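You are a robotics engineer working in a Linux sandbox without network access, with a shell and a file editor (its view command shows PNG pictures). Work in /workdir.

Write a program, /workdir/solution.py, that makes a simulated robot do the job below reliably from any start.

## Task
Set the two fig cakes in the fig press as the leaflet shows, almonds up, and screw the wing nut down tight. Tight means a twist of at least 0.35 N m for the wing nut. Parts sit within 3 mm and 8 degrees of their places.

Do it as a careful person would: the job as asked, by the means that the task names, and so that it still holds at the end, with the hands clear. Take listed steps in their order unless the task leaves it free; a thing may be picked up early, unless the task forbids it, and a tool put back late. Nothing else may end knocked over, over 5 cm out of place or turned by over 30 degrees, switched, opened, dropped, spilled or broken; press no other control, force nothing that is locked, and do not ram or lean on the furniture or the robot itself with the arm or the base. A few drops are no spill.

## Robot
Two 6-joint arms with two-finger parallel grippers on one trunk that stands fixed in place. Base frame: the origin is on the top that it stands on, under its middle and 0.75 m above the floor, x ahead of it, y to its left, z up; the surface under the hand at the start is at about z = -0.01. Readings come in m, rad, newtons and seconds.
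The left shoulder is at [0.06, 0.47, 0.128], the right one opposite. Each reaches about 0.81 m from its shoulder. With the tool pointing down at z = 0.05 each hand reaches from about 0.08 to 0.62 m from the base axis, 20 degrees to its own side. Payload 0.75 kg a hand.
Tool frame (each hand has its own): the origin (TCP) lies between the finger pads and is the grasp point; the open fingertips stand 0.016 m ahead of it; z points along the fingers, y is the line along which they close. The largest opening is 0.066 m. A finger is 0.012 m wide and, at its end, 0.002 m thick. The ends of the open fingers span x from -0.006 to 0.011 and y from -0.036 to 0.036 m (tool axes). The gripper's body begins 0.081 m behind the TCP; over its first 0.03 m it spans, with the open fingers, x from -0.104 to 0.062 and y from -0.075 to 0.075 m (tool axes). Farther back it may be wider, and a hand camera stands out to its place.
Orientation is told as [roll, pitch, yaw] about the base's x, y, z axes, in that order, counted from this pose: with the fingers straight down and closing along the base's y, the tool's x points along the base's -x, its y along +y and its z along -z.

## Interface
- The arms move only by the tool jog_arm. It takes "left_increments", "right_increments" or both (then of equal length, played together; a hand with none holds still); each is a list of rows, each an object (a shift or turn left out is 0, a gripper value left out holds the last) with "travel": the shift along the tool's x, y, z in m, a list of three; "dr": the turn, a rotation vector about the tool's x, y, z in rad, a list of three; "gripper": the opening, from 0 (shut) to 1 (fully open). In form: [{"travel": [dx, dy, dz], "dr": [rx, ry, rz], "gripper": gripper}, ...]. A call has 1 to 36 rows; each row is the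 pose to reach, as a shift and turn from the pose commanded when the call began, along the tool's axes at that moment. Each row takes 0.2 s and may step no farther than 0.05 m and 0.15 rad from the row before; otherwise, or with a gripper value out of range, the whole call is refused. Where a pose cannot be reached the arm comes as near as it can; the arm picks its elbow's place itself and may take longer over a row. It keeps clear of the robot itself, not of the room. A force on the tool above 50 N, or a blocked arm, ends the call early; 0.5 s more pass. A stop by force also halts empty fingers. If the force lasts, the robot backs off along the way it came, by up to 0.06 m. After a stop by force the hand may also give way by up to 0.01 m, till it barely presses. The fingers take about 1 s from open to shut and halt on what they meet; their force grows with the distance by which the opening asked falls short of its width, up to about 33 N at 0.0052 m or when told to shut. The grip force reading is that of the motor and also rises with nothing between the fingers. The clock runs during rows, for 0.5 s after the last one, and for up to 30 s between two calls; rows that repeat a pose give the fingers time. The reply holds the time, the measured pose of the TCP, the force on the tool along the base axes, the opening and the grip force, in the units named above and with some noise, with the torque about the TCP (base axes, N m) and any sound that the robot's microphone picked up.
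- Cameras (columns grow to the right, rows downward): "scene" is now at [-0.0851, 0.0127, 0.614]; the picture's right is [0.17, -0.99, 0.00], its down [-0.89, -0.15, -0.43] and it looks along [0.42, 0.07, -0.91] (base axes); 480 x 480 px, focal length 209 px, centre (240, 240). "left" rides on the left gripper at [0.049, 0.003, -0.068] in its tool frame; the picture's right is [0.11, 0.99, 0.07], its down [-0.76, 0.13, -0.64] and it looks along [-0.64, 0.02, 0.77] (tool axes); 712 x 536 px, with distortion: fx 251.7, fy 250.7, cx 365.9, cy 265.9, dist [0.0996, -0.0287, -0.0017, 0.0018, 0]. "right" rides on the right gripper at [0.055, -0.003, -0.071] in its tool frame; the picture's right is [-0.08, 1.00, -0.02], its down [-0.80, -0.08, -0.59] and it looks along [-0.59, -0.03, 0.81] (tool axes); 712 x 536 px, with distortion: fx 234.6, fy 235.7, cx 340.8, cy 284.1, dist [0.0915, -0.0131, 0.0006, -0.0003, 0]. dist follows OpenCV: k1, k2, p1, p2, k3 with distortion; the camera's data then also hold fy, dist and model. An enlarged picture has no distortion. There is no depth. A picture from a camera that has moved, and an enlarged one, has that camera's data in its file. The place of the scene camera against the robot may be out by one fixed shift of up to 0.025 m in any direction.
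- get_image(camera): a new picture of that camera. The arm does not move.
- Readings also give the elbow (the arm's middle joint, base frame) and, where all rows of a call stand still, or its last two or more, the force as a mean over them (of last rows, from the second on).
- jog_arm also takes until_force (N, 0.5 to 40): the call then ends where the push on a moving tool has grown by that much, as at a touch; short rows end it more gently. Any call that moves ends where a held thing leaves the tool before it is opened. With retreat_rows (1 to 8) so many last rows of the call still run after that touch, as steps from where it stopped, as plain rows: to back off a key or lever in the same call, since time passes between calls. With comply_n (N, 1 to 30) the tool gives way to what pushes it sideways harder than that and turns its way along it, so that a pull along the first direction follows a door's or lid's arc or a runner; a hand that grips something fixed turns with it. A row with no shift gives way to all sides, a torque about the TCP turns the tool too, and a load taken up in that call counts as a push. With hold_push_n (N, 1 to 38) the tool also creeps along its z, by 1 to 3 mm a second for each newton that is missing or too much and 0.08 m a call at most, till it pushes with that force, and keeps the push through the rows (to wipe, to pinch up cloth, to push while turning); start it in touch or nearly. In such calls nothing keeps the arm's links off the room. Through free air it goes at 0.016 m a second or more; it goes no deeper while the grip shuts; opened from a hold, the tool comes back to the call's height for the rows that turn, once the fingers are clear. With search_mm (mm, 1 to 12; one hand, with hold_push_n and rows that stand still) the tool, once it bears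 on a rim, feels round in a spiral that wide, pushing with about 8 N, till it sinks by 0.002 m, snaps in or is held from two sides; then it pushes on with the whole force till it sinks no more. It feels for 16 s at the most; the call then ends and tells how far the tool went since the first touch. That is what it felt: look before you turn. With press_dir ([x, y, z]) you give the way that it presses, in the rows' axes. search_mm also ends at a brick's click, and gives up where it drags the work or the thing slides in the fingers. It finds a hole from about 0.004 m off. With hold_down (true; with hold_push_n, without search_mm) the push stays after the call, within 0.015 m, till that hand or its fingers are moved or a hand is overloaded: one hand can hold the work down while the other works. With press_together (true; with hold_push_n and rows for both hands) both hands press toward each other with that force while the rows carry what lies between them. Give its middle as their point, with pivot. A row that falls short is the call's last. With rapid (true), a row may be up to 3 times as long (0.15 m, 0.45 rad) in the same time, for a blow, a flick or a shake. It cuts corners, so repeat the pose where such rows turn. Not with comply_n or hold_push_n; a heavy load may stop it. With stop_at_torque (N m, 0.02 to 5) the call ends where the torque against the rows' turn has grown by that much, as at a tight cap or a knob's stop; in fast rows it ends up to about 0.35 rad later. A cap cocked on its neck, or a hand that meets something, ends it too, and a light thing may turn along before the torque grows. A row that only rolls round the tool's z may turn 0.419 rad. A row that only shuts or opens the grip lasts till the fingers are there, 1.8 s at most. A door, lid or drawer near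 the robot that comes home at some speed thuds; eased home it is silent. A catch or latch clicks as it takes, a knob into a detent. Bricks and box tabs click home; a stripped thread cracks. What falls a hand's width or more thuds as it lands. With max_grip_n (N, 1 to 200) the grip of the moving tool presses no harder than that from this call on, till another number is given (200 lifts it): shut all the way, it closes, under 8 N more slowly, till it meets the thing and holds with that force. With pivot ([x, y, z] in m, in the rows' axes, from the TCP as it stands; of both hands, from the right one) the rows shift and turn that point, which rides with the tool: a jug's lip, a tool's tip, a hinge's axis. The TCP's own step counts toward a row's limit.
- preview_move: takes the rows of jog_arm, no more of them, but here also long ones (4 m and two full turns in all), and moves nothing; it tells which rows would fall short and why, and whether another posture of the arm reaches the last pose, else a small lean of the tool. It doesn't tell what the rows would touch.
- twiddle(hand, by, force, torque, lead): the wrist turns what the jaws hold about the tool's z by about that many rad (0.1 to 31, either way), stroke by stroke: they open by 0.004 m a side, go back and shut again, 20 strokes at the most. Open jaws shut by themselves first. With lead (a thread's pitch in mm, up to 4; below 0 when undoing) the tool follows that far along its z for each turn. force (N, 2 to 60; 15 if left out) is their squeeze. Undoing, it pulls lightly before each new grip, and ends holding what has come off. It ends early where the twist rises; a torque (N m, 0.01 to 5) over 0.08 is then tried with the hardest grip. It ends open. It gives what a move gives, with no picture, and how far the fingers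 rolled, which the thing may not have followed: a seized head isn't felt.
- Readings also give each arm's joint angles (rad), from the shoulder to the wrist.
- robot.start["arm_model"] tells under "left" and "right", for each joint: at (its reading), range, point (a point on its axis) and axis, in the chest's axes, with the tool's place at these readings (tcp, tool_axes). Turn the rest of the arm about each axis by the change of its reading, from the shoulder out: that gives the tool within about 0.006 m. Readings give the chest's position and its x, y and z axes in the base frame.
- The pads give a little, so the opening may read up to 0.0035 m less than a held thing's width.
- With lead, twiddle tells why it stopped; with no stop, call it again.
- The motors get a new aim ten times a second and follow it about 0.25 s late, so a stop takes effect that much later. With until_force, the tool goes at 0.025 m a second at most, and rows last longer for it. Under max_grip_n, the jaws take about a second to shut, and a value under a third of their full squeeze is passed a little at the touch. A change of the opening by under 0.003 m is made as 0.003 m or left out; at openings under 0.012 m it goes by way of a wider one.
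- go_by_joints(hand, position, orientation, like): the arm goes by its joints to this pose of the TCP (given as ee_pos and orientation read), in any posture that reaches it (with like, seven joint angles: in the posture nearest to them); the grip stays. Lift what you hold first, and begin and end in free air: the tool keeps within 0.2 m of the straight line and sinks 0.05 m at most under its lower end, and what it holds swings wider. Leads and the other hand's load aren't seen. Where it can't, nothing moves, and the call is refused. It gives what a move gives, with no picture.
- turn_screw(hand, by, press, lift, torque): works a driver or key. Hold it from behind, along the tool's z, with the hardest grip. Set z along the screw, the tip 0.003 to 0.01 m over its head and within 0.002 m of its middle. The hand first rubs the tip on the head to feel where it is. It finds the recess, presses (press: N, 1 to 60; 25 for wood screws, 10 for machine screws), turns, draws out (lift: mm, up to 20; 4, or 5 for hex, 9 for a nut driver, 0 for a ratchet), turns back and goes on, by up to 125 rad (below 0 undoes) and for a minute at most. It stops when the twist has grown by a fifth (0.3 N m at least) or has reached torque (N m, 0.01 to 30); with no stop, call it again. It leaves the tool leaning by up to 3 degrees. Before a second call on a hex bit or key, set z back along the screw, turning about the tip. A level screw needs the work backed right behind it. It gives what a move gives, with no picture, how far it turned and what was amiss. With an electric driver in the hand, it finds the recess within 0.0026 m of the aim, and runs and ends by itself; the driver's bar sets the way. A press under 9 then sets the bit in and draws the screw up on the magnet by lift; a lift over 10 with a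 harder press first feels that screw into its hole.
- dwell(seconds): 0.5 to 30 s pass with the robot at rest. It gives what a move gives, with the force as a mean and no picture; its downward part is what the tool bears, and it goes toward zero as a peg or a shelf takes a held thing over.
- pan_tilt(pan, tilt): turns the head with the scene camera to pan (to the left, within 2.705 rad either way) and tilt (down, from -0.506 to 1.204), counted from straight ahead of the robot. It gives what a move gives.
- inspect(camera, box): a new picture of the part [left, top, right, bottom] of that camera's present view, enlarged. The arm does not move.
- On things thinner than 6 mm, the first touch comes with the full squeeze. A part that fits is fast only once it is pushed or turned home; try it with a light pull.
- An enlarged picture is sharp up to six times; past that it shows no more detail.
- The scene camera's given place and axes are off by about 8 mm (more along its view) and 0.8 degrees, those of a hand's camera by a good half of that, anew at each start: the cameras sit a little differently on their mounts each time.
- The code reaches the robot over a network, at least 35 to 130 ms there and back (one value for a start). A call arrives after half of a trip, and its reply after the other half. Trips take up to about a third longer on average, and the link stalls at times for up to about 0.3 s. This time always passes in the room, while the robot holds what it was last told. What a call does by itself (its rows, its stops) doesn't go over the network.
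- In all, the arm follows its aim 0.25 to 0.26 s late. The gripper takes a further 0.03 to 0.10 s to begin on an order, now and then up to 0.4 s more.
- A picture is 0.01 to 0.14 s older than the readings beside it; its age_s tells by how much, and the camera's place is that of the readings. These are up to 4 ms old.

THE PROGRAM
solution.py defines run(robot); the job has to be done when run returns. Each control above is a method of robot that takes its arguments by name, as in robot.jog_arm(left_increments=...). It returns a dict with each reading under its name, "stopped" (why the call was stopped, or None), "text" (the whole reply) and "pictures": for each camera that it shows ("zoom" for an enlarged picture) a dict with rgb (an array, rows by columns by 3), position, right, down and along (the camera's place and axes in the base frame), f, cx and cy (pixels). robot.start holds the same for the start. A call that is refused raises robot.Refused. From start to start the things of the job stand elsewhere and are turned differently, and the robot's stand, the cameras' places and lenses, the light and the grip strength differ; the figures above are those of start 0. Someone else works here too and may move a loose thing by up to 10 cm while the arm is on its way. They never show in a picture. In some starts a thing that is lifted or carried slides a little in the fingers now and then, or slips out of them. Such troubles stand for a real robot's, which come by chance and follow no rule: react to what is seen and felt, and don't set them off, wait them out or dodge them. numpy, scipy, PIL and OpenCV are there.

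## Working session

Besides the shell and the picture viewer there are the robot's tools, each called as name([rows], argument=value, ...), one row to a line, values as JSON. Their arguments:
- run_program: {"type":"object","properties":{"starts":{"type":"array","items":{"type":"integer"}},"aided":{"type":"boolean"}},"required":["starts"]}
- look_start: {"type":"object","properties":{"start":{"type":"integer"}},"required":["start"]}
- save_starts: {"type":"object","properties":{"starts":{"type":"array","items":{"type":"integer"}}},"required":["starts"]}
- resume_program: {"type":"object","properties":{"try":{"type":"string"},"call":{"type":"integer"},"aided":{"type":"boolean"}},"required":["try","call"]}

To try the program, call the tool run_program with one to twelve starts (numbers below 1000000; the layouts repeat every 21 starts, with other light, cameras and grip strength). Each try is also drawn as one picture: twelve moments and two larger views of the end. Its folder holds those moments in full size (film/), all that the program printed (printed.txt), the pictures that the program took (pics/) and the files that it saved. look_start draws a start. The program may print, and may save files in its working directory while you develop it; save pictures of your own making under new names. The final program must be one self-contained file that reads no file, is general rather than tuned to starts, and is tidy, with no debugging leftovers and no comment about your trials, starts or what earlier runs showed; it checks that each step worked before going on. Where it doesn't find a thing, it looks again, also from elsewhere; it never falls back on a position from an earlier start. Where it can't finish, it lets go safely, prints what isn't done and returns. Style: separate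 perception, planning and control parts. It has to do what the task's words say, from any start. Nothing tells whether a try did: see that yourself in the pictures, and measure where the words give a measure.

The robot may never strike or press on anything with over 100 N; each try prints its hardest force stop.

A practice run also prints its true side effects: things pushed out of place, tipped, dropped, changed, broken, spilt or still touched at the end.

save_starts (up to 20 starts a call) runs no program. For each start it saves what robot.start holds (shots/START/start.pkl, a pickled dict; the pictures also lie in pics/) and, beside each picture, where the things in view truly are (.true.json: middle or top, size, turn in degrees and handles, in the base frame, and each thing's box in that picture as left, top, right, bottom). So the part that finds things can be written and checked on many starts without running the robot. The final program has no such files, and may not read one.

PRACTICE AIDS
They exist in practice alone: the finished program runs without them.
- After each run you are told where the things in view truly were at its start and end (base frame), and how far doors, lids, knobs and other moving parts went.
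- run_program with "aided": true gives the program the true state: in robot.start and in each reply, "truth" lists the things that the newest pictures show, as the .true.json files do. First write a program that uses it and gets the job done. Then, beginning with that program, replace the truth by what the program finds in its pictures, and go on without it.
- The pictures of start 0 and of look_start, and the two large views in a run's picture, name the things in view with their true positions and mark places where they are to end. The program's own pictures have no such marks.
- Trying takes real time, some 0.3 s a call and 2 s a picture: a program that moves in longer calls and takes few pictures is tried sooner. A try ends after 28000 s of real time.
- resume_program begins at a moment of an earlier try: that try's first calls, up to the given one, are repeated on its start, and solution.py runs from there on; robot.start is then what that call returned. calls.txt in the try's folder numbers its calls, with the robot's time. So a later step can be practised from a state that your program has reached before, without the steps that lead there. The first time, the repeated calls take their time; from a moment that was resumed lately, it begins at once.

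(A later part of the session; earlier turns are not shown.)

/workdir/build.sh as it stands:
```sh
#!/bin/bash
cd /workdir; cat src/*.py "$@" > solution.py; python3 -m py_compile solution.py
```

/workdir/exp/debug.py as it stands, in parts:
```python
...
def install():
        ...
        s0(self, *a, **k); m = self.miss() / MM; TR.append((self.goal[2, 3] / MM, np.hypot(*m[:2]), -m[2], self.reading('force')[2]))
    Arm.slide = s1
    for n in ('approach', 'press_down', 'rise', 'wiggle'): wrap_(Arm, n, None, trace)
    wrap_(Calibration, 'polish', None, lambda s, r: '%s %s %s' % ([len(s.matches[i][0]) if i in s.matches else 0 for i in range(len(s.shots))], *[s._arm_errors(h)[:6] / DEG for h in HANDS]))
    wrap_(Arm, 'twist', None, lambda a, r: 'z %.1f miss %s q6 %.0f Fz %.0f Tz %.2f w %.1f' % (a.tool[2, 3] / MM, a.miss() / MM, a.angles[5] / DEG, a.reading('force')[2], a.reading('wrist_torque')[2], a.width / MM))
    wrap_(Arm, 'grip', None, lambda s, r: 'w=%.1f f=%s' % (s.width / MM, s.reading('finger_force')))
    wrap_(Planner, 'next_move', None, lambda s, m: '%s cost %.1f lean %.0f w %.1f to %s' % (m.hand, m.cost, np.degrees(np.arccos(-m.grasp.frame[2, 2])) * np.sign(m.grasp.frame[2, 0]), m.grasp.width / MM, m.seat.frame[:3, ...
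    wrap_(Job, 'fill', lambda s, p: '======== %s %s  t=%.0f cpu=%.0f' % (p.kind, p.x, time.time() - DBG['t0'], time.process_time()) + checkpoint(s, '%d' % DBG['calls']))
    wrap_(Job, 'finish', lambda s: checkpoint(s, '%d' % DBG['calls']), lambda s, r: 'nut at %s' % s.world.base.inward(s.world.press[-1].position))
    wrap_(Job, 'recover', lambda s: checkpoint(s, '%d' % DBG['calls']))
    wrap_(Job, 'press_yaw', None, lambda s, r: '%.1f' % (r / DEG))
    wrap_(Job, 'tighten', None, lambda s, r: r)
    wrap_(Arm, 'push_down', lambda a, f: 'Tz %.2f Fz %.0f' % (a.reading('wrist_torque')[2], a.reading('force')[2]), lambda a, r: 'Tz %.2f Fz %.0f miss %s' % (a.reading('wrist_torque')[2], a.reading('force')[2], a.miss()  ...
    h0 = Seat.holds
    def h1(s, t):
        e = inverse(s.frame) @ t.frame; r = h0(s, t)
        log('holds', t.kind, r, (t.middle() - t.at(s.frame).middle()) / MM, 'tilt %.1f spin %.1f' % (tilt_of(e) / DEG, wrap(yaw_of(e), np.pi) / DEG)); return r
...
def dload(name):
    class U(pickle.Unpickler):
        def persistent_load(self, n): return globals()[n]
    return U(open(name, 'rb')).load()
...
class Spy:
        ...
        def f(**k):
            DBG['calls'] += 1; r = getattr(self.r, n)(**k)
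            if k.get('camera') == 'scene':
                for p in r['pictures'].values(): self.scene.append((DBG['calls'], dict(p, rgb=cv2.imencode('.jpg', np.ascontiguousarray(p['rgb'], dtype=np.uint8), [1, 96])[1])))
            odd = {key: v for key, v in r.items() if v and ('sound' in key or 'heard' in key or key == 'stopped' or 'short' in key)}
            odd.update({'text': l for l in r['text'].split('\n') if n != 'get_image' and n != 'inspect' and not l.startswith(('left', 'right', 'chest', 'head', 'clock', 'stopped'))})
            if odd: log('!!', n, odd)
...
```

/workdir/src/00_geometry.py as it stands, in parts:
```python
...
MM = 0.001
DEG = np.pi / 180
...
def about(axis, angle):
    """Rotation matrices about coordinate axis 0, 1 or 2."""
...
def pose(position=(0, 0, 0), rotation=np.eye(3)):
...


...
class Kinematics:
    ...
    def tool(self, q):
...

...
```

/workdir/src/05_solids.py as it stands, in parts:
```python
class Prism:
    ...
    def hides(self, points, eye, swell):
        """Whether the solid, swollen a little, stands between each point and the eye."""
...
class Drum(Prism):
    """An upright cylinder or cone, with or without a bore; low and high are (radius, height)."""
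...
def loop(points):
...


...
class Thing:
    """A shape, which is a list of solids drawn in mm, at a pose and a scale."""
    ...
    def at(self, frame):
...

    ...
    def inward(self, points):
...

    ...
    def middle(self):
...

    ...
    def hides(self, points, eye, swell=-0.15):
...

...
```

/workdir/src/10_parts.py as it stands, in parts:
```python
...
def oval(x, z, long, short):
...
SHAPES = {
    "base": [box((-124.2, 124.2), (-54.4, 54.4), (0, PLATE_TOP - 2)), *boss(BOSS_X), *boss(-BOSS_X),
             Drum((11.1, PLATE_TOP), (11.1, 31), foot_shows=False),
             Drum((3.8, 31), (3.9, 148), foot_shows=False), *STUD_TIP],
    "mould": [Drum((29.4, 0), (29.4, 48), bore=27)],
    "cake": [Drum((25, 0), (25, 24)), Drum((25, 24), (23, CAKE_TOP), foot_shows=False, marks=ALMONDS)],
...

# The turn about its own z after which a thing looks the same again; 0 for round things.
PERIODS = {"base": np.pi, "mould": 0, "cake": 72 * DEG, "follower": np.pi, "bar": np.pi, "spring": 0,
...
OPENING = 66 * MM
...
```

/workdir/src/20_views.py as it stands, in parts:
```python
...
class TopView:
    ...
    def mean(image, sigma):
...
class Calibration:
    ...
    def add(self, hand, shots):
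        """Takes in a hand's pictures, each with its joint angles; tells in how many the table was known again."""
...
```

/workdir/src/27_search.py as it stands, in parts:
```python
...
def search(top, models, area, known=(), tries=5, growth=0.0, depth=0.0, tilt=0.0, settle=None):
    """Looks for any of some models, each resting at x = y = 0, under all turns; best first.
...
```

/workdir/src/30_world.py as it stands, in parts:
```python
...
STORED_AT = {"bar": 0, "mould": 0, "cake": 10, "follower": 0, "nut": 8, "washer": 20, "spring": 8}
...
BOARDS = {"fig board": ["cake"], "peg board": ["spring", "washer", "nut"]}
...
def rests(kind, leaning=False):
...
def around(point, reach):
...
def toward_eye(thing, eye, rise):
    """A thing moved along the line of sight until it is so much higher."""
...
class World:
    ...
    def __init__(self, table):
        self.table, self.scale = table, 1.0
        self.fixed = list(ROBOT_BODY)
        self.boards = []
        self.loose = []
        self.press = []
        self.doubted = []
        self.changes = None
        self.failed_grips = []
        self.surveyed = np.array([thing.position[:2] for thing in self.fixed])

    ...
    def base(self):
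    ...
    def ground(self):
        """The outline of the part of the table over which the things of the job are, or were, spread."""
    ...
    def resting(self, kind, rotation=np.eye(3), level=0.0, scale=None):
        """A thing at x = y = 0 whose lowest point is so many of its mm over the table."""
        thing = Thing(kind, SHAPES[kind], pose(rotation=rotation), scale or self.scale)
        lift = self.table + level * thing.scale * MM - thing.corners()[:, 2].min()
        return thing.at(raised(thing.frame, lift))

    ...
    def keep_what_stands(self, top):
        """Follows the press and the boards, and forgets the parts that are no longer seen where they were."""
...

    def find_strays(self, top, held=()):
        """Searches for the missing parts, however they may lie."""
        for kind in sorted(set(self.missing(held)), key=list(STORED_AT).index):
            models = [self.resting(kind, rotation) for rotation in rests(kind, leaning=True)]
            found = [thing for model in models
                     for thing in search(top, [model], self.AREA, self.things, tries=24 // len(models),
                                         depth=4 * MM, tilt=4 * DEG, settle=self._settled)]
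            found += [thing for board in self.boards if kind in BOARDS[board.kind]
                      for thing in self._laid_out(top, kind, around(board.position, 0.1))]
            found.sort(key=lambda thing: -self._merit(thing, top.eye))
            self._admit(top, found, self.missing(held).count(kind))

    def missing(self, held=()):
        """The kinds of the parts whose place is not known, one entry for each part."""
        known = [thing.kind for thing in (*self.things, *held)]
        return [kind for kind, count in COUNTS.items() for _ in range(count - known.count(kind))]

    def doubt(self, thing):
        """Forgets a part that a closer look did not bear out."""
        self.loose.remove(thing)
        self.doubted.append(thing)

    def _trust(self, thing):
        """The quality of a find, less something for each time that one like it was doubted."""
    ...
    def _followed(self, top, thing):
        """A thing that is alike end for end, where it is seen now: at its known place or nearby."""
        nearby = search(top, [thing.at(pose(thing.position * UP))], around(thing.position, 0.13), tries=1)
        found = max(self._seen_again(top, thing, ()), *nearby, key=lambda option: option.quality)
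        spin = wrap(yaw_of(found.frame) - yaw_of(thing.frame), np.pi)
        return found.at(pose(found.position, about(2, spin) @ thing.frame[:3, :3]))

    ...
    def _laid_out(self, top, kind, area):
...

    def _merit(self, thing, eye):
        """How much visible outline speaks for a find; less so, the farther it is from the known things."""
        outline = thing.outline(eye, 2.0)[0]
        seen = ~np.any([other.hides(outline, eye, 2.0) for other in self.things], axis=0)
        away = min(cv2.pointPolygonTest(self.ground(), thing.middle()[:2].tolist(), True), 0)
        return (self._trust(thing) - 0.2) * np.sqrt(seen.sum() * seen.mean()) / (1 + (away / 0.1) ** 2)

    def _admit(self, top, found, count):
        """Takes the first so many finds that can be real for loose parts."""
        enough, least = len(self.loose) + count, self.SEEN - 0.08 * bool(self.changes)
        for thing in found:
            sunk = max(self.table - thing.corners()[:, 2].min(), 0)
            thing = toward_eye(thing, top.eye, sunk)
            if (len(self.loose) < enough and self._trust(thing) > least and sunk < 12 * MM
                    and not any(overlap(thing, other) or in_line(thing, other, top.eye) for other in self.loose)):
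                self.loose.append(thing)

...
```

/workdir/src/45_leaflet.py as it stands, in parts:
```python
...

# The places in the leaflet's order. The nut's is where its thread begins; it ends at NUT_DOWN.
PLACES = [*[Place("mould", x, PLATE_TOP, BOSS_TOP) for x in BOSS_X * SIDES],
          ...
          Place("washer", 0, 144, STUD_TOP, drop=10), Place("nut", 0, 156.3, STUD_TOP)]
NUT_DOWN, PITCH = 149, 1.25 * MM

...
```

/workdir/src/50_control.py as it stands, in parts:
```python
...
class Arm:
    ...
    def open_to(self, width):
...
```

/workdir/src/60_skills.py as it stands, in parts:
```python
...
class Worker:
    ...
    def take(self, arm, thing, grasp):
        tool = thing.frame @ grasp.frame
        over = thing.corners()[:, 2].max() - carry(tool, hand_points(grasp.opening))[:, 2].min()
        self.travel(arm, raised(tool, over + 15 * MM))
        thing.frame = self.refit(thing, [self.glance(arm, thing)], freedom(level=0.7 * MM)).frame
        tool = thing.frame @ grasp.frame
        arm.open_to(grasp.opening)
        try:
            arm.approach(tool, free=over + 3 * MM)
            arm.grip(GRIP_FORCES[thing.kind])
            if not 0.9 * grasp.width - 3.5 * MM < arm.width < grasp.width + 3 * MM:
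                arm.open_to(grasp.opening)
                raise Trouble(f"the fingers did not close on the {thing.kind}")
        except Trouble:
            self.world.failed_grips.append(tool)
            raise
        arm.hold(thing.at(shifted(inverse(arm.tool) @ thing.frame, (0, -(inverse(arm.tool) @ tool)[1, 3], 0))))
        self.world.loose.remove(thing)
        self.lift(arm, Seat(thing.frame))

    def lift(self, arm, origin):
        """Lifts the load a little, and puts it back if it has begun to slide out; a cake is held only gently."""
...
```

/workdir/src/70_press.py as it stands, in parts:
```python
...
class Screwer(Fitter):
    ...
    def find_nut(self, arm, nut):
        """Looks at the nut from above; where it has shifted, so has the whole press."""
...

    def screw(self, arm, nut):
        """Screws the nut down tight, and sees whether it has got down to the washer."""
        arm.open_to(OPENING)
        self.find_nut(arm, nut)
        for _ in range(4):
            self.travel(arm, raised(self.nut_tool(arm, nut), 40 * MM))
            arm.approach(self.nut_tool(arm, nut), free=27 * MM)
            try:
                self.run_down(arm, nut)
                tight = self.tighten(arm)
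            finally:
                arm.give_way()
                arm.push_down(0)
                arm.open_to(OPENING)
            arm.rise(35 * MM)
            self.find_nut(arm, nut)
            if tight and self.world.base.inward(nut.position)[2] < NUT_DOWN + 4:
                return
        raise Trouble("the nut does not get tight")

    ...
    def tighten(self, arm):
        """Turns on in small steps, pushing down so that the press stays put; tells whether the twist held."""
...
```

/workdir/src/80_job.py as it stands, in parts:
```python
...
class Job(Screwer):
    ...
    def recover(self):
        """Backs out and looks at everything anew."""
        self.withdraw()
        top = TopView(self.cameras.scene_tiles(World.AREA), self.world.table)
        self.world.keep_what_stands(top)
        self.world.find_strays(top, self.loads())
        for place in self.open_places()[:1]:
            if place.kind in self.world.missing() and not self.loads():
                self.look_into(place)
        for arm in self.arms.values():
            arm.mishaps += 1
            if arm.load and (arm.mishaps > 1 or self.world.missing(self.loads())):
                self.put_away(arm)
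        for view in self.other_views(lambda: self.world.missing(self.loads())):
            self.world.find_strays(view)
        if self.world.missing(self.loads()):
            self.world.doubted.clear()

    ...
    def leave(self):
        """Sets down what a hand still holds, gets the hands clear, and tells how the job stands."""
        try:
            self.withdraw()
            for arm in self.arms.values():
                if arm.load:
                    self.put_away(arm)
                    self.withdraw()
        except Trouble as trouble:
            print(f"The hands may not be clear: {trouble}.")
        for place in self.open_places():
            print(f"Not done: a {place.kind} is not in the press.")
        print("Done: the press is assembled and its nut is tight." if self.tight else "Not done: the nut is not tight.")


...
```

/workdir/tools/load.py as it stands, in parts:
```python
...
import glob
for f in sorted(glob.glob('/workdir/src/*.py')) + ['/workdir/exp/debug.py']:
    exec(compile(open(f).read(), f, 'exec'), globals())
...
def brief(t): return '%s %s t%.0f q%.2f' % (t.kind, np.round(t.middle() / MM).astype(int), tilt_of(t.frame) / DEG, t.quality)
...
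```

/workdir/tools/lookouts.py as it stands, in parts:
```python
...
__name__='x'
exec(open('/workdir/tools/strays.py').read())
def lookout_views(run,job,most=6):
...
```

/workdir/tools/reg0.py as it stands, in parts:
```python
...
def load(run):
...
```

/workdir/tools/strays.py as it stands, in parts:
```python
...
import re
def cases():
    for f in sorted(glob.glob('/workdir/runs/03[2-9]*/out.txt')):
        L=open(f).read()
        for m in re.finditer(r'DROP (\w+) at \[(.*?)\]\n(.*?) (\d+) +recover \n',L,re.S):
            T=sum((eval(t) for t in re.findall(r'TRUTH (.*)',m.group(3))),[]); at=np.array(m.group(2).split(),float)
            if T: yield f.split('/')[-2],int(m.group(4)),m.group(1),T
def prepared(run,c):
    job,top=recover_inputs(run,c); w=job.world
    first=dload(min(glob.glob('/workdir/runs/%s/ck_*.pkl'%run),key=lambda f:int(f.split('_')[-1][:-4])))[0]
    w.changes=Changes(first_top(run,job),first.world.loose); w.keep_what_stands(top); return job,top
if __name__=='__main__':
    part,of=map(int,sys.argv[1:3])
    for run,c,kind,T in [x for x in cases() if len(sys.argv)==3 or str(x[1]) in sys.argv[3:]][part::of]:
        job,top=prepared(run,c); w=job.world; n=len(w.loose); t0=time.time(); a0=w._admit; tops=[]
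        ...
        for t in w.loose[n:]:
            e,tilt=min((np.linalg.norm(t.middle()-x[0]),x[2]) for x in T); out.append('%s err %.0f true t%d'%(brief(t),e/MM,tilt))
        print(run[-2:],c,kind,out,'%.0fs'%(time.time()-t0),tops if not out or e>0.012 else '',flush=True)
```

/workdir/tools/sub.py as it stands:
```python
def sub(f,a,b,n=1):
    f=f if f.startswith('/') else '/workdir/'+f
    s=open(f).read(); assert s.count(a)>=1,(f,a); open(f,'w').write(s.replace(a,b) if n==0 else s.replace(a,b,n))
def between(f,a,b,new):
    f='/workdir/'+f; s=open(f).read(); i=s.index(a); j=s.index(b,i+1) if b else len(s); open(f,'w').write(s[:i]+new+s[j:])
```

```bash
cd /workdir && cp solution.py /tmp/drop_solution.py && ./build.sh && python3 tools/drops.py 034 | cut -c1-130 | grep -v "slipped out\|repeated: {}"
```

```text
== 034_start64
   0 DROPS [np.str_('washer'), np.str_('cake'), np.str_('follower')]
   259 DROP cake at [298.8 173.1 130.8]
   263 TRUTH [([0.319, 0.179, 0.005], 143.0, 0), ([0.195, -0.246, 0.015], 70.0, 0)]
   291 recover -> cake [325 179 7] t1 q0.73
   481 recover -> follower [175 350 19] t0 q0.56
   902 DROP washer at [231.2 87.1 174.5]
   906 TRUTH [([0.359, 0.11, -0.006], -108.0, 0)]
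   934 recover -> washer [365 109 -6] t1 q0.77
== 034_start67
   0 DROPS [np.str_('spring'), np.str_('follower'), np.str_('mould')]
   112 DROP mould at [292.3 121.1 90. ]
   116 TRUTH [([0.322, 0.132, 0.019], 25.0, 0), ([0.212, -0.231, 0.019], -123.0, 0)]
   135 recover -> mould [319 131 20] t0 q0.47
   142 TROUBLE the mould is not where it was expected
   160 recover -> mould [338 64 21] t0 q0.45
   513 DROP follower at [282.8 95.1 130.1]
   517 TRUTH [([0.31, -0.087, 0.018], -101.0, 0), ([0.403, 0.186, 0.017], 152.0, 111)]
   536 recover -> follower [400 186 18] t109 q0.50
   891 DROP spring at [244.8 169.2 156. ]
   895 TRUTH [([0.266, 0.185, 0.004], 161.0, 90)]
   914 recover -> spring [ 137 -164 14] t80 q0.48
   921 TROUBLE the spring is not where it was expected
   939 recover -> spring [ 62 -295 12] t78 q0.40
   964 recover -> spring [253 188 12] t9 q0.36
   1014 recover -> spring [185 -57 28] t87 q0.37
   1039 recover -> spring [203 -62 31] t87 q0.31
   1064 recover -> spring [289 70 5] t87 q0.37
   1064 TROUBLE there is no way to move the spring
   1089 recover -> spring [187 25 30] t90 q0.32
   1139 recover -> spring [ 602 -384 11] t2 q0.29
   1171 recover -> spring [187 25 30] t89 q0.32
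   1196 recover -> spring [174 3 36] t9 q0.31
   repeated: {'TROUBLE the spring is not where it was expect': 10, 'TROUBLE there is no way to move the spring': 7}
== 034_start70
   0 DROPS [np.str_('nut'), np.str_('spring'), np.str_('cake')]
   251 DROP cake at [285.6 87.2 123.7]
   255 TRUTH [([0.214, -0.206, 0.02], 111.0, 0), ([0.282, 0.082, 0.011], 128.0, 0)]
   282 recover -> cake [280 81 11] t1 q0.71
   668 DROP spring at [303.6 174.8 94.9]
   672 TRUTH [([0.305, 0.178, 0.012], 89.0, 0)]
   699 recover -> spring [302 177 12] t1 q0.63
   874 DROP nut at [286.9 215.5 99.6]
   878 TRUTH [([0.29, 0.216, 0.01], -71.0, 0)]
   905 recover -> nut [287 214 10] t1 q0.58
   1366 TROUBLE the nut does not get tight
   1392 recover -> base [178 85 78] t0 q0.59
   1625 recover -> base [177 89 78] t0 q0.59
   1859 recover -> base [176 92 78] t0 q0.59
   2090 recover -> base [175 97 78] t0 q0.59
   2321 recover -> base [174 99 78] t0 q0.59
   2440 TROUBLE the fingers did not close on the nut
   2469 recover -> base [177 99 78] t0 q0.59
   repeated: {'TROUBLE the nut does not get tight': 5}
== 034_start79
   0 DROPS [np.str_('nut'), np.str_('cake'), np.str_('washer')]
   253 DROP cake at [133.3 73.9 132.4]
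   257 TRUTH [([0.039, 0.103, 0.006], -83.0, 180), ([0.123, -0.245, 0.016], 54.0, 0)]
   279 recover -> cake [ 36 101 8] t180 q0.85
   370 TROUBLE the cake cannot be set down as it is held
   395 recover -> spring [416 421 17] t0 q0.60
   433 recover -> cake [ 231 -289 19] t90 q0.62
   957 DROP washer at [258.3 63.1 183.3]
   961 TRUTH [([0.26, 0.064, 0.024], -2.0, 0)]
   983 recover -> washer [299 116 1] t24 q0.50
   990 TROUBLE the washer is not where it was expected
   1011 recover -> washer [417 445 3] t4 q0.28
   1039 recover -> washer [275 229 2] t27 q0.32
   1039 TROUBLE there is no way to move the washer
   1114 recover -> washer [258 65 27] t26 q0.55
   1216 DROP nut at [268.4 101. 168.3]
   1220 TRUTH [([0.271, 0.098, 0.035], -103.0, 0)]
   1242 recover -> nut [197 86 37] t177 q0.35
   1242 TROUBLE there is no way to move the nut
   1249 TROUBLE the nut is not where it was expected
   1270 recover -> nut [ 162 -118 7] t173 q0.28
   1298 recover -> nut [219 46 34] t177 q0.29
   1345 recover -> nut [268 99 37] t1 q0.62
   repeated: {'TROUBLE the washer is not where it was expect': 6, 'TROUBLE there is no way to move the nut': 3, 'TROUBLE the nut i
== 034_start82
   0 DROPS [np.str_('spring'), np.str_('bar'), np.str_('nut')]
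   552 TROUBLE the bar does not lie as it seemed to
   579 recover -> bar [ 471 -110 0] t1 q0.79
   608 DROP bar at [ 358.4 -149.3 53.3]
   612 TRUTH [([0.362, -0.139, -0.001], -108.0, 0)]
   640 recover -> bar [ 357 -138 5] t3 q0.83
   754 DROP spring at [289.9 4.6 155.4]
   758 TRUTH [([0.291, 0.006, 0.119], -34.0, 0)]
   786 recover -> spring [265 -91 0] t87 q0.48
   793 TROUBLE the spring is not where it was expected
   820 recover -> spring [ 246 -115 8] t88 q0.34
   854 recover -> spring [374 7 6] t8 q0.38
   888 recover -> spring [375 7 -1] t89 q0.50
   922 recover -> spring [ 231 -107 14] t13 q0.29
   990 recover -> spring [252 82 23] t87 q0.30
   990 TROUBLE there is no way to move the spring
   1058 recover -> spring [413 234 15] t6 q0.30
   1092 recover -> spring [274 158 24] t88 q0.55
   1160 recover -> spring [343 -60 0] t92 q0.30
   1201 TROUBLE the spring is not seen in its place
   1213 recover -> spring [-53 53 6] t6 q0.48
   repeated: {'TROUBLE the spring is not where it was expect': 13}
== 034_start85
   0 DROPS [np.str_('bar'), np.str_('nut'), np.str_('spring')]
   533 DROP bar at [273.7 -80.9 42.5]
   537 TRUTH [([0.271, -0.083, 0.006], -134.0, 4)]
   556 recover -> bar [276 -83 4] t3 q0.90
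   669 DROP spring at [318.4 339.7 95.9]
   673 TRUTH [([0.275, 0.34, 0.007], -22.0, 90)]
   692 recover -> spring [284 341 6] t94 q0.50
   870 DROP nut at [307.6 285.3 76.6]
   874 TRUTH [([0.3, 0.285, 0.004], 106.0, 0)]
   893 recover -> nut [308 284 5] t2 q0.58
== 034_start90
   0 DROPS [np.str_('cake'), np.str_('spring'), np.str_('follower')]
   241 DROP cake at [225.4 282.7 97. ]
   245 TRUTH [([0.227, 0.279, 0.007], 39.0, 0), ([0.271, 0.381, 0.018], -73.0, 0)]
   272 recover -> cake [221 278 10] t0 q0.73
   431 DROP follower at [248.5 -75.2 101.3]
   435 TRUTH [([0.234, -0.147, 0.016], -134.0, 0), ([0.247, -0.079, 0.016], 55.0, 0)]
   462 recover -> follower [246 -78 17] t1 q0.62
   697 TROUBLE the spring is not where it was expected
   723 recover -> spring [ 90 -130 19] t0 q0.73
   751 DROP spring at [185.3 -63.8 120.9]
   755 TRUTH [([0.143, -0.084, 0.001], -76.0, 90)]
   782 recover -> spring [139 -83 6] t105 q0.37
== 034_start98
   0 DROPS [np.str_('follower'), np.str_('nut'), np.str_('spring')]
   135 recover -> mould [160 245 30] t34 q0.72
   447 DROP follower at [216.3 343.5 62.6]
   451 TRUTH [([0.223, 0.34, 0.014], -167.0, 0), ([0.308, -0.181, 0.014], 9.0, 0)]
   474 recover -> follower [224 338 17] t1 q0.55
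   725 DROP spring at [189.6 -64.7 64.6]
   729 TRUTH [([0.173, -0.047, 0.008], -132.0, 90)]
   752 recover -> spring [227 376 0] t90 q0.33
   759 TROUBLE the spring is not where it was expected
   781 recover -> spring [225 220 25] t95 q0.30
   781 TROUBLE there is no way to move the spring
   810 recover -> spring [227 396 1] t90 q0.30
   839 recover -> spring [218 86 26] t93 q0.28
   868 recover -> spring [263 227 25] t91 q0.42
   897 recover -> spring [222 134 31] t3 q0.28
   955 recover -> spring [233 137 28] t91 q0.39
   984 recover -> spring [215 139 24] t88 q0.29
   1013 recover -> spring [183 -24 2] t91 q0.37
   1061 recover -> spring [163 -47 8] t90 q0.32
   1092 recover -> spring [214 139 26] t88 q0.34
   1140 recover -> spring [404 -27 0] t91 q0.51
   repeated: {'TROUBLE the spring is not where it was expect': 16, 'TROUBLE there is no way to move the spring': 7}
```

```bash
cd /workdir && python3 tools/tight.py 034_start70 | cut -c1-900 | head -8; awk '$1>=985 && $1<=1366' runs/034_start70/out.txt | grep -E "holds|fit#.* nut|tighten" | cut -c1-100 | tail -24; grep "prepare ->" runs/034_start70/out.txt | cut -c1-60; grep -E "holds" runs/034_start70/out.txt
```

```text
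034_start70 
 STOP@1142 -40:-12/1/0 {1143 push_down Tz -0.17 Fz 0} {1144 push_down -> Tz -0.09 Fz 31 miss [-0.1 0.1 0.1]} <-0.2> -38:23/27/0 -34:23/24/0 -30:23/30/0 -27:24/28/0 -22:22/29/0 -19:36/25/1 -15:28/23/1 -11:18/22/2 -6:16/27/3 -3:16/26/4 1:22/23/4 5:19/23/4 9:25/24/4 13:25/23/4 15:49/22/4 17:63/27/4 21:28/22/5 <0.2> 22:68/26/5 27:31/25/5 31:36/25/5 <-0.1> 31:80/23/5 34:43/23/5 35:83/26/5 36:88/28/5 37:81/28/5 41:42/28/5 <-0.2> 41:82/26/5 42:94/22/5 42:102/22/5 49:48/21/5 52:52/20/5 54:51/21/5 <-0.3> 54:86/23/5 55:100/22/5 {1190 tighten -> True} {1191 push_down Tz 0.11 Fz 32} {1192 push_down -> Tz 0.13 Fz 7 miss [-0.3 -0.6 -0.1]} {1198 rise ->1/-1.3/-5 180:1.2/-1.5/-5 189:0.5/-0.5/-5 202:0.7/-0.4/-5 F=[0.6 -1.1 -4.9]} {1219 push_down Tz -0.05 Fz 3} {1220 push_down -> Tz -0.02 Fz 18 miss [-0.5 0.1 0.8]} 
 STOP@1221 -149:-11/1/0 {1222 push_down Tz -0.05 Fz -0} {1223 push_down -> Tz -0.01 Fz 24 miss [0. 0.1 -0. ]} <-0.1> -148:30/24/0 -145:42/24/0 -141:38/24/0 -137:32/24/1 <-0.4> -133:34/22/2 -129:17/22/2 <-0.3> -125:27/21/3 -123:52/21/3 -120:54/21/3 -118:60/28/3 -116:66/28/2 -115:69/25/2 <-0.4> -114:75/25/2 -113:78/22/1 -112:86/25/1 -111:78/22/1 -110:87/24/1 -109:88/23/1 -109:93/24/1 -108:96/26/1 {1252 tighten -> True} {1253 push_down Tz 0.22 Fz 35} {1254 push_down -> Tz 0.18 Fz 5 miss [-0.1 -0.7 0.5]} {1260 rise ->5/-1.4/-4 180:0.6/-0.3/-5 189:0.3/-1.0/-5 202:0.4/-0.9/-5 F=[0.9 -1.2 -4.7]} {1281 push_down Tz 0.04 Fz 2} {1282 push_down -> Tz -0.02 Fz 20 miss [0. 0.7 0.1]} 
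 STOP@1283 -144:-6/0/0 {1284 push_down Tz -0.05 Fz -1} {1285 push_down -> Tz -0.02 Fz 24 miss [0. 0. 0.2]} <-0.6> -142:36/25/0 -139:33/25/0 -135:39/25/0 -132:28/23/1 <-0.4> -127:15/22/2 -124:27/20/3 -121:63/24/3 -121:78/26/3 -120:88/23/3 -120:91/21/3 -119:107/21/3 {1301 tighten -> True} {1302 push_down Tz 0.13 Fz 36} {1303 push_down -> Tz 0.18 Fz 7 miss [-0. 0.2 -0. ]} {1309 rise ->3/-2.7/-5 180:0.1/-1.5/-4 189:0.5/-0.7/-4 202:0.7/-0.7/-5 F=[0.8 -1.4 -4.8]} {1330 push_down Tz 0.00 Fz 2} {1331 push_down -> Tz 0.00 Fz 20 miss [-0.2 -0.3 0.7]} 
 STOP@1332 -145:-11/0/0 {1333 push_down Tz -0.06 Fz -0} {1334 push_down -> Tz -0.06 Fz 28 miss [-0.2 -0. 0.2]} <-0.8> -144:36/26/0 -141:39/24/0 -138:45/22/0 -135:40/24/1 <-0.7> -131:39/24/1 -126:13/25/3 <-0.8> -123:13/24/3 -120:39/24/4 -118:66/24/4 -118:90/28/3 -118:99/24/3 {1352 tighten -> True} {1353 push_down Tz 0.06 Fz 37} {1354 push_down -> Tz 0.06 Fz 6 miss [0. -0.1 0.1]} {1360 rise ->0.8/-2.9/-4 181:0.5/0.4/-5 190:0.3/-0.1/-4 203:0.6/-0.5/-4 F=[0. -0.5 -4.3]} {1366 TROUBLE the nut does not get tight} {1392 finish} {1414 push_down Tz 0.02 Fz 3} {1415 push_down -> Tz -0.05 Fz 15 miss [0.1 -0.5 0.1]} 
 STOP@1416 -144:-10/-1/0 {1417 push_down Tz -0.04 Fz 0} {1418 push_down -> Tz -0.06 Fz 26 miss [-0.1 -0. 0.1]} <-0.2> -143:36/26/0 -140:39/24/0 -137:41/23/0 -134:44/24/1 <-0.3> -130:34/24/2 -125:8/24/3 <-0.2> -121:16/25/3 -119:43/23/4 -118:67/25/4 -117:94/25/4 -117:102/25/4 {1436 tighten -> True} {1437 push_down Tz 0.03 Fz 27} {1438 push_down -> Tz 0.06 Fz 3 miss [0.1 0. 0.1]} {1444 rise ->4/-0.6/-4 182:0.5/-0.5/-5 191:0.2/-0.1/-4 204:0.5/-1.2/-4 F=[0.7 -0.5 -4. ]} {1466 push_down Tz -0.07 Fz 3} {1467 push_down -> Tz -0.08 Fz 18 miss [-0.2 -0.5 0.1]} 
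 STOP@1468 -143:-5/0/0 {1469 push_down Tz -0.07 Fz 0} {1470 push_down -> Tz -0.08 Fz 24 miss [-0.1 -0. 0.1]} <-0.4> -141:33/23/0 -138:43/23/0 -135:36/24/0 -132:39/25/1 <-0.1> -127:21/22/2 -123:13/22/3 -119:17/22/3 -117:49/21/3 -116:80/23/3 -116:90/27/3 -115:99/26/3 {1486 tighten -> True} {1487 push_down Tz 0.03 Fz 33} {1488 push_down -> Tz 0.08 Fz 4 miss [0. 0. -0.]} {1494 rise ->2/-1.8/-6 180:0.5/-1.4/-5 189:0.1/-1.1/-5 202:1.1/0.2/-5 F=[-0.5 -0.3 -5.1]} {1515 push_down Tz -0.01 Fz 0} {1516 push_down -> Tz 0.01 Fz 13 miss [-0.1 0.5 0.9]} 
 STOP@1517 -141:-10/0/0 {1518 push_down Tz -0.13 Fz 1} {1519 push_down -> Tz -0.05 Fz 27 miss [-0.2 -0. 0.3]} <-0.1> -140:28/24/0 -136:37/24/0 -133:42/24/0 -130:39/26/1 -125:17/22/2 <-0.6> -121:20/24/3 -118:27/25/3 -116:68/22/3 -116:84/22/3 -115:99/22/3 {1534 tighten -> True} {1535 push_down Tz 0.07 Fz 28} {1536 push_down -> Tz 0.16 Fz 0 miss [0. 0.1 0.1]} {1542 rise ->9/-1.6/-4 181:0.8/-0.7/-5 190:0.6/-0.9/-5 203:0.9/-1.1/-5 F=[0.5 -0.7 -5.4]} {1562 push_down Tz -0.01 Fz -0} {1563 push_down -> Tz -0.08 Fz 14 miss [-0.1 -0.3 2.7]} 
1013   fit#124 nut q=0.70 d=[-0. -0.  0.] r=[-0.  0. -0.]
1025   fit#125 nut q=0.69 d=[ 0.  0. -0.] r=[0. 0. 0.]
1037   fit#126 nut q=0.68 d=[-0. -0.  0.] r=[-0.  0.  0.]
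1049   fit#127 nut q=0.68 d=[-0. -0.  0.] r=[0.  0.  0.1]
1060   fit#128 nut q=0.72 d=[-0. -0.  0.] r=[0. 0. 0.]
1072   fit#129 nut q=0.72 d=[-0.  -0.   0.1] r=[-0.  0. -0.]
1084   fit#130 nut q=0.70 d=[-0.  -0.   0.1] r=[-0.  -0.   0.1]
1093   fit#131 nut q=0.70 d=[-0. -0.  0.] r=[0. 0. 0.]
1102   fit#132 nut q=0.71 d=[ 0. -0. -0.] r=[-0.  0.  0.]
1111   fit#133 nut q=0.69 d=[ 0.  0. -0.] r=[0. 0. 0.]
1123   fit#134 nut q=0.64 d=[0. 0. 0.] r=[-0.   0.   0.1]
1135   fit#135 nut q=0.64 d=[ 0.   0.  -0.1] r=[ 0. -0.  0.]
1190   tighten -> True
1204   fit#141 nut q=0.58 d=[-0. -0.  0.] r=[ 0.  0. -0.]
1204   fit#142 nut q=0.58 d=[-0. -0.  0.] r=[-0. -0. -0.]
1252   tighten -> True
1266   fit#147 nut q=0.55 d=[-0.  -0.   0.1] r=[ 0.  -0.   0.1]
1266   fit#148 nut q=0.55 d=[-0.  -0.   0.1] r=[-0.  -0.   0.1]
1301   tighten -> True
1315   fit#151 nut q=0.53 d=[-0.  0. -0.] r=[-0.  0. -0.]
1315   fit#152 nut q=0.53 d=[-0.  0. -0.] r=[ 0.   0.  -0.1]
1352   tighten -> True
1366   fit#156 nut q=0.51 d=[-0.  -0.   0.1] r=[-0.   0.   0.2]
1366   fit#157 nut q=0.51 d=[-0.  -0.   0.1] r=[-0.  -0.   0.2]
  87  prepare -> scale 1.039 table -3.8 leaflet [584 356 122
 154   holds mould True [ 0.3 -0.2  0.4] tilt 0.5 spin -15.3
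 223   holds mould True [ 0.2 -0.7  0.3] tilt 0.6 spin 45.3
 348   holds cake True [-0.4 -0.5  2.3] tilt 0.5 spin 29.9
 414   holds cake True [ 0.1 -0.   1.9] tilt 0.8 spin -76.8
 485   holds follower True [ 0.2 -0.3  1. ] tilt 0.5 spin -0.4
 555   holds follower True [-0.6 -0.4  0.1] tilt 0.1 spin 0.1
 637   holds bar True [-0.7 -0.2 -1.3] tilt 0.2 spin 0.0
 777   holds spring True [-0.8 -0.7 -1.3] tilt 0.8 spin 75.0
 842   holds washer True [-0.1  0.7 -1.3] tilt 0.4 spin 60.2
 974   holds nut True [ 0.2 -0.1 -0.8] tilt 1.0 spin -0.3
```

```bash
cd /workdir && export OMP_NUM_THREADS=1 && cat > /tmp/n.py <<'E'
exec(open('/workdir/tools/load.py').read())
run='034_start70'
for c in sorted(int(f.split('_')[-1][:-4]) for f in glob.glob('/workdir/runs/%s/ck_*.pkl'%run)):
    w=dload('/workdir/runs/%s/ck_%d.pkl'%(run,c))[0].world
    if c<1700: print(c,'base',w.base.position/MM,'table %.1f'%(w.table/MM),[(t.kind[:3],round(float(w.base.inward(t.position)[2]),1)) for t in w.press[7:]])
E
python3 /tmp/n.py; grep -h "finish ->" runs/03*/out.txt runs/02[6-9]*/out.txt | awk '{print $NF}' | tr -d ']' | sort -n | tr '\n' ' '; grep -h "finish ->" runs/03*/out.txt | sed 's/.*\[//; s/\]//' | awk '{print $3}' | sort -n | tr '\n' ' '; grep -h "holds nut" runs/03*/out.txt | sed 's/.*\[//; s/\].*//' | awk '{print $3}' | sort -n | tr '\n' ' '
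```

```text
87 base [178.5  81.5  -4.6] table -3.8 []
154 base [178.1  81.2  -3.8] table -3.8 []
223 base [177.5  81.3  -4. ] table -3.8 []
256 base [177.5  81.3  -4. ] table -3.8 []
282 base [178.4  81.4  -4. ] table -3.8 []
348 base [178.4  81.4  -4. ] table -3.8 []
414 base [178.4  81.4  -4. ] table -3.8 []
485 base [178.4  81.4  -4. ] table -3.8 []
555 base [178.4  81.4  -4. ] table -3.8 []
637 base [178.4  81.4  -4. ] table -3.8 [('bar', 95.5)]
673 base [178.4  81.4  -4. ] table -3.8 [('bar', 95.5)]
699 base [179.9  81.3  -8.6] table -3.8 [('bar', 95.5)]
777 base [179.9  81.3  -8.6] table -3.8 [('bar', 95.5), ('spr', 119.0)]
842 base [179.9  81.3  -8.6] table -3.8 [('bar', 95.5), ('spr', 119.0), ('was', 148.8)]
879 base [179.9  81.3  -8.6] table -3.8 [('bar', 95.5), ('spr', 119.0), ('was', 148.8)]
905 base [180.   81.4  -8.6] table -3.8 [('bar', 95.5), ('spr', 119.0), ('was', 148.8)]
974 base [180.   81.4  -8.6] table -3.8 [('bar', 95.5), ('spr', 119.0), ('was', 148.8), ('nut', 162.1)]
1366 base [178.4  83.6  -8.6] table -3.8 [('bar', 95.5), ('spr', 119.0), ('was', 148.8), ('nut', 154.3)]
1392 base [178.2  85.3  -8.6] table -3.8 [('bar', 95.5), ('spr', 119.0), ('was', 148.8), ('nut', 154.3)]
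1599 base [177.1  87.7  -8.6] table -3.8 [('bar', 95.5), ('spr', 119.0), ('was', 148.8), ('nut', 153.8)]
1625 base [177.   89.2  -8.6] table -3.8 [('bar', 95.5), ('spr', 119.0), ('was', 148.8), ('nut', 153.8)]
        146.2 146.4 147.3 147.4 147.8 148.3 148.3 148.3 148.3 148.5 148.5 148.6 148.8 148.8 148.8 148.8 148.8 148.9 148.9 148.9 149.1 149.1 149.3 149.6 149.6 149.6 149.7 149.7 149.7 149.8 149.8 149.9 146.2 146.4 147.3 147.8 148.3 148.3 148.3 148.3 148.5 148.5 148.6 148.8 148.8 148.8 148.8 148.8 148.9 148.9 149. 149. 149. 149. 149. 149. 149.1 149.3 149.6 149.7 149.7 149.7 149.8 149.9 150. -2.7 -2.7 -2.7 -2.5 -1.9 -1.9 -1.8 -1.8 -1.8 -1.7 -1.5 -1.5 -1.4 -1.3 -1.1 -0.9 -0.9 -0.8 -0.8 -0.7 -0.6 -0.6 -0.2 -0.2 -0.2 -0.2 0.1 0.2 0.2 0.3 0.3 0.7 0.7 1.7 
```

```bash
cd /workdir && export OMP_NUM_THREADS=1 && python3 - <<'E'
exec(open('tools/sub.py').read())
sub('src/30_world.py','''        return found.at(pose(found.position, about(2, spin) @ thing.frame[:3, :3]))''','''        level = toward_eye(found, top.eye, (thing.position - found.position)[2])
        return found.at(pose(level.position, about(2, spin) @ thing.frame[:3, :3]))''')
sub('src/70_press.py','''    def screw(self, arm, nut):
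        """Screws the nut down tight, and sees whether it has got down to the washer."""
        arm.open_to(OPENING)
        self.find_nut(arm, nut)
        for _ in range(4):''','''    def nut_is_down(self):
        washer, nut = self.world.press[-2:]
        return (nut.position - washer.middle())[2] < 6.5 * MM

    def screw(self, arm, nut):
        """Turns the nut until it holds the twist, and once more if it is not then seen down on the washer."""
        arm.open_to(OPENING)
        self.find_nut(arm, nut)
        times_held = 0
        for _ in range(5):''')
sub('src/70_press.py','''                tight = self.tighten(arm)
''','''                times_held += self.tighten(arm)
''')
sub('src/70_press.py','''            if tight and self.world.base.inward(nut.position)[2] < NUT_DOWN + 4:
''','''            if times_held >= (1 if self.nut_is_down() else 2):
''')
sub('src/45_leaflet.py','''NUT_DOWN, PITCH = 149, 1.25 * MM''','''PITCH = 1.25 * MM''')
sub('src/45_leaflet.py','''where its thread begins; it ends at NUT_DOWN.''','''where its thread takes.''')
sub('src/80_job.py','''        print("Done: the press is assembled and its nut is tight." if self.tight else "Not done: the nut is not tight.")
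''','''        if not self.tight:
            print("Not done: the nut is not tight.")
        elif not self.nut_is_down():
            print("Not done: the nut holds the twist, but is not seen down on the washer.")
        else:
            print("Done: the press is assembled and its nut is tight.")
''')
sub('exp/debug.py',"""'nut at %s' % s.world.base.inward(s.world.press[-1].position))""","""'nut at %s over washer %.1f' % (s.world.base.inward(s.world.press[-1].position), (s.world.press[-1].position - s.world.press[-2].middle())[2] / MM))""")
E
for r in 85 90 98; do awk '$1>=690' runs/034_start$r/out.txt | grep -A4 -E "recover -> .* (spring \[(284|139|163))" | grep -E "fit#|recover" | cut -c1-110; done; python3 - <<'E'
import cv2,re,numpy as np
ims=[]
for r,k in ((85,'284'),(98,'163')):
    L=open('runs/034_start%d/out.txt'%r).read(); n=re.search(r'recover -> [^\n]*spring \['+k+r'.*?fit#(\d+)',L,re.S)[1]; ims.append(cv2.imread('runs/034_start%d/f%03d.jpg'%(r,int(n))))
cv2.imwrite('/tmp/t.png',np.vstack(ims))
E
```

```text
 692  recover -> scale 1.002 table -8.5 spring [284 341   6] t94 q0.50, washer [300 410  13] t0 q0.69, nut [32
 699   fit#84 spring q=0.41 d=[-1.3 -1.   1. ] r=[-0.   0.   3.2]
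 699   fit#85 spring q=0.37 d=[-0.4  2.4  0.1] r=[-4.4  2.3  6.3]
 782  recover -> scale 1.003 table -7.4 spring [139 -83   6] t105 q0.37, washer [  93 -161   15] t0 q0.79, nut
 789   fit#97 spring q=0.33 d=[ 1.9 -0.8 -6. ] r=[ 0.  -0.   4.6]
 789   fit#98 spring q=0.32 d=[ 0.2 -1.9 -8.2] r=[-0.8 -8.8  8.1]
1061  recover -> scale 0.970 table -8.4 spring [163 -47   8] t90 q0.32, washer [ 180 -138   14] t0 q0.68, nut 
1070   fit#126 spring q=0.16 d=[ 6.5 -0.9 -9.3] r=[-0.  -0.   1.6]
1070   fit#127 spring q=0.16 d=[ 11.9  -2.9 -14. ] r=[ 0.2 -0.1  5.2]
```

View /tmp/t.png

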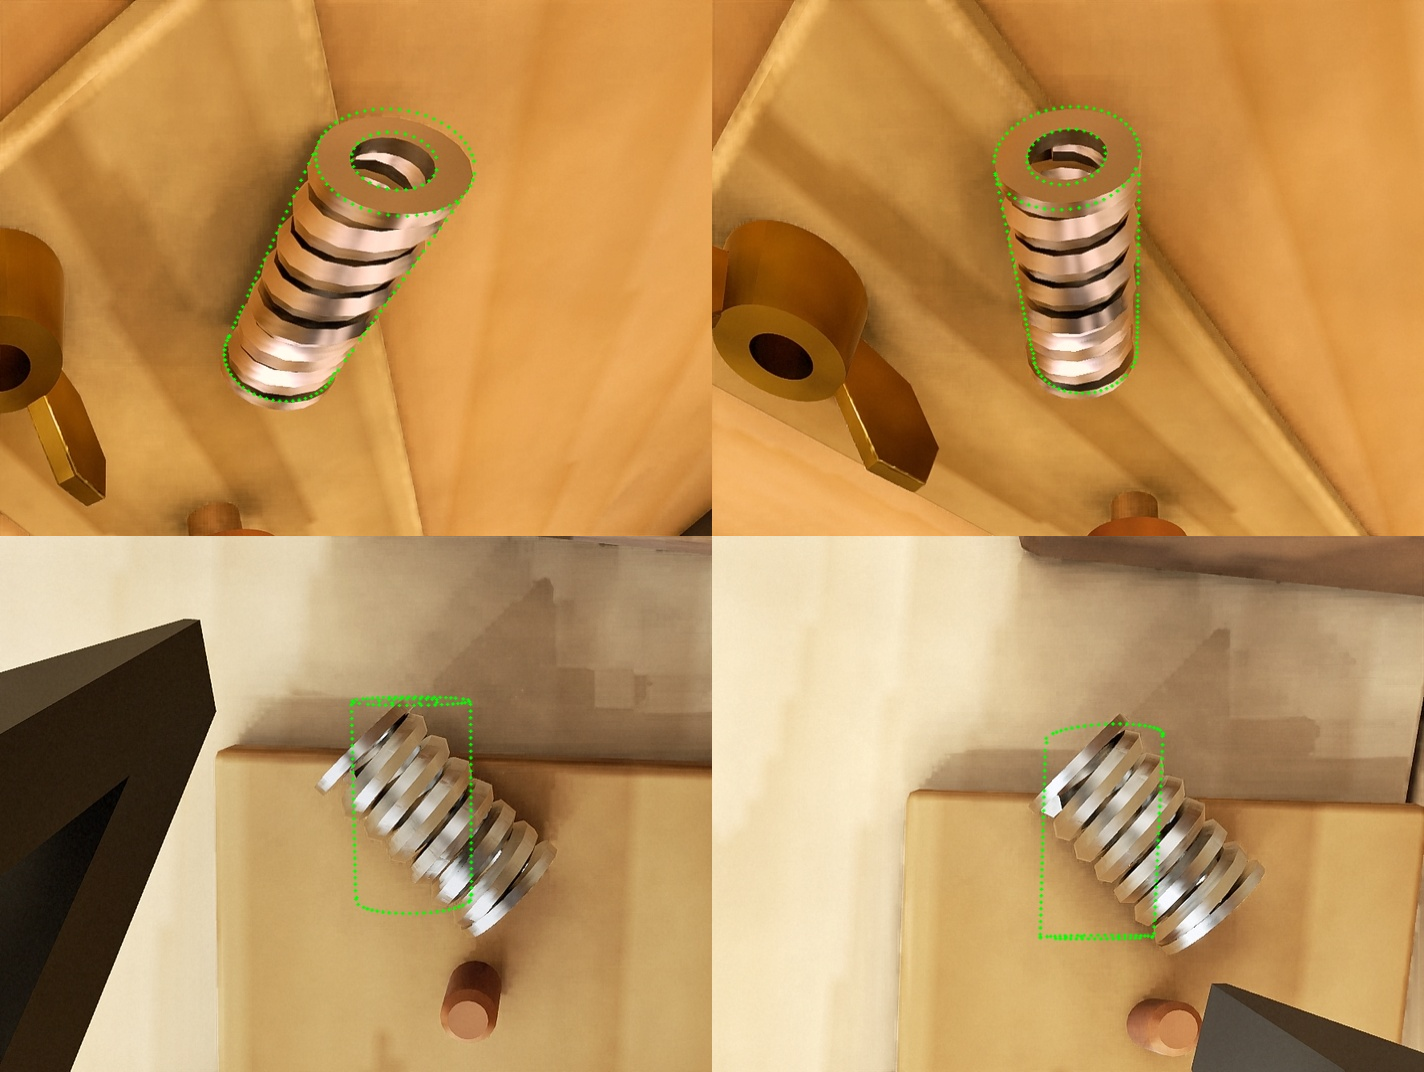

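```bash
cd /workdir && export OMP_NUM_THREADS=1 && python3 - <<'E'
exec(open('tools/sub.py').read())
sub('src/10_parts.py','''# The turn about its own z after''','''# Seen from the side, the spring shows its coils rather than straight flanks.
COILS = [line for z in np.linspace(1.5, 28.5, 8) for line in loop(oval(0, z, 8.6, 8.6))]
LYING_SHAPES = {**SHAPES, "spring": [Drum((8.4, 0), (8.4, 30), bore=4.7, marks=COILS)]}

# The turn about its own z after''')
sub('src/30_world.py','''        thing = Thing(kind, SHAPES[kind], pose(rotation=rotation), scale or self.scale)
''','''        shapes = SHAPES if rotation[2, 2] > 0.5 else LYING_SHAPES
        thing = Thing(kind, shapes[kind], pose(rotation=rotation), scale or self.scale)
''')
sub('src/30_world.py','''        self.changes = None
''','''        self.lost_at = None
        self.changes = None
''')
between('src/30_world.py','    def find_strays(','    def missing(','''    def find_strays(self, top, held=()):
        """Searches for the missing parts, however they may lie, and most closely where they were lost."""
        areas = [self.AREA] if self.lost_at is None else [self.AREA, around(self.lost_at, 0.09)]
        for kind in sorted(set(self.missing(held)), key=list(STORED_AT).index):
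            models = [self.resting(kind, rotation) for rotation in rests(kind, leaning=True)]
            found = [thing for model, area in itertools.product(models, areas)
                     for thing in search(top, [model], area, self.things, tries=max(12 // len(models), 3),
                                         depth=4 * MM, tilt=4 * DEG, settle=self._settled)]
            found += [thing for board in self.boards if kind in BOARDS[board.kind]
                      for thing in self._laid_out(top, kind, around(board.position, 0.1))]
            found.sort(key=lambda thing: -self._merit(thing, top.eye))
            self._admit(top, found, self.missing(held).count(kind))

''')
sub('src/30_world.py','''    def doubt(self, thing):''','''    def pick_up(self, thing):
        """Takes note that a part is in a hand, which ends the search for it."""
        self.loose.remove(thing)
        self.lost_at = None

    def doubt(self, thing):''')
between('src/30_world.py','    def _merit(','    def _admit(','''    def _merit(self, thing, eye):
        """How much visible outline speaks for a find; less so, the farther it is from the known things
        and from where it was lost."""
        outline = thing.outline(eye, 2.0)[0]
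        seen = ~np.any([other.hides(outline, eye, 2.0) for other in self.things], axis=0)
        away = min(cv2.pointPolygonTest(self.ground(), thing.middle()[:2].tolist(), True), 0)
        rolled = 0 if self.lost_at is None else np.linalg.norm((thing.middle() - self.lost_at)[:2])
        return (self._trust(thing) - 0.2) * np.sqrt(seen.sum() * seen.mean()) / (1 + (away / 0.1) ** 2 + rolled / 0.1)

''')
sub('src/60_skills.py','''        self.world.loose.remove(thing)
        self.lift(''','''        self.world.pick_up(thing)
        self.lift(''')
sub('src/80_job.py','''        """Backs out and looks at everything anew."""
''','''        """Backs out and looks at everything anew."""
        if self.world.lost_at is None:
            self.world.lost_at = next((arm.tool[:3, 3] for arm in self.arms.values() if not arm.parked), None)
''')
sub('tools/strays.py',"if T: yield f.split('/')[-2],int(m.group(4)),m.group(1),T","if T and (f,m.group(1)) not in done: done.add((f,m.group(1))); yield f.split('/')[-2],int(m.group(4)),m.group(1),T")
sub('tools/strays.py',"def cases():\n","def cases():\n    done=set()\n")
sub('tools/strays.py',"w.keep_what_stands(top)","w.lost_at=next((a.tool[:3,3] for a in job.arms.values() if not a.parked),None); w.keep_what_stands(top)")
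sub('tools/strays.py',"str(x[1]) in sys.argv[3:]]","str(x[1]) in sys.argv[3:] or x[2] in sys.argv[3:]]")
sub('tools/strays.py',"e,tilt=min((np.linalg.norm(t.middle()-x[0]),x[2]) for x in T); out.append('%s err %.0f true t%d'%(brief(t),e/MM,tilt))","e,tilt=min((np.linalg.norm(t.middle()-x[0]),x[2]) for x in T); out.append('%s ax%.0f err %.0f true t%d'%(brief(t),np.arctan2(t.frame[1,2],t.frame[0,2])/DEG,e/MM,tilt))")
E
(timeout 570 python3 tools/strays.py 0 2 spring washer > /tmp/s0.txt 2>&1 & timeout 570 python3 tools/strays.py 1 2 spring washer > /tmp/s1.txt 2>&1; wait); cat /tmp/s0.txt /tmp/s1.txt | sort | cut -c1-240
```

```text
64 907 washer ['washer [365 109  -6] t1 q0.77 ax-46 err 6 true t0'] 6s 
65 999 washer ['washer [218 -90  -7] t1 q0.73 ax-70 err 1 true t0'] 5s 
67 896 spring ['spring [262 184   5] t94 q0.39 ax71 err 4 true t90'] 10s 
70 673 spring ['spring [302 177  12] t1 q0.61 ax72 err 3 true t0'] 10s 
70 684 spring ['spring [301 178  12] t1 q0.61 ax31 err 3 true t0'] 8s 
73 728 washer ['washer [  80 -191    8] t0 q0.80 ax0 err 8 true t0'] 5s 
75 686 spring ['spring [204  92  34] t1 q0.63 ax-49 err 8 true t0'] 8s 
75 825 washer ['washer [ 137 -167    7] t9 q0.71 ax138 err 4 true t0'] 5s 
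79 754 washer ['washer [301 114  -3] t8 q0.34 ax-59 err 70 true t0'] 5s ['washer [374 376  16] t0 q0.24 m0.1', 'washer [345 293   4] t5 q0.27 m0.1', 'washer [349 292   9] t25 q0.24 m0.0']
79 962 washer ['washer [275 228   1] t26 q0.32 ax153 err 167 true t0'] 5s ['washer [333 295  10] t28 q0.34 m0.2', 'washer [148 363   1] t28 q0.24 m0.1', 'washer [275 228   1] t26 q0.32 m0.1']
82 712 spring ['spring [351 -94  -1] t89 q0.29 ax-61 err 4 true t90'] 8s 
82 759 spring ['spring [374   7   6] t8 q0.38 ax-1 err 140 true t0'] 8s ['spring [375   7   6] t8 q0.38 m0.6', 'spring [374   7   6] t8 q0.37 m0.6', 'spring [376   7  -2] t86 q0.31 m0.4']
85 674 spring ['spring [283 340   8] t92 q0.41 ax-113 err 8 true t90'] 8s 
90 756 spring ['spring [141 -84   3] t83 q0.39 ax-166 err 3 true t90'] 8s 
98 730 spring ['spring [261 227  24] t91 q0.42 ax176 err 289 true t90'] 8s ['spring [222 134  32] t3 q0.26 m0.1', 'spring [184 -24  -1] t88 q0.21 m0.1', 'spring [261 227  24] t91 q0.42 m0.1']
```

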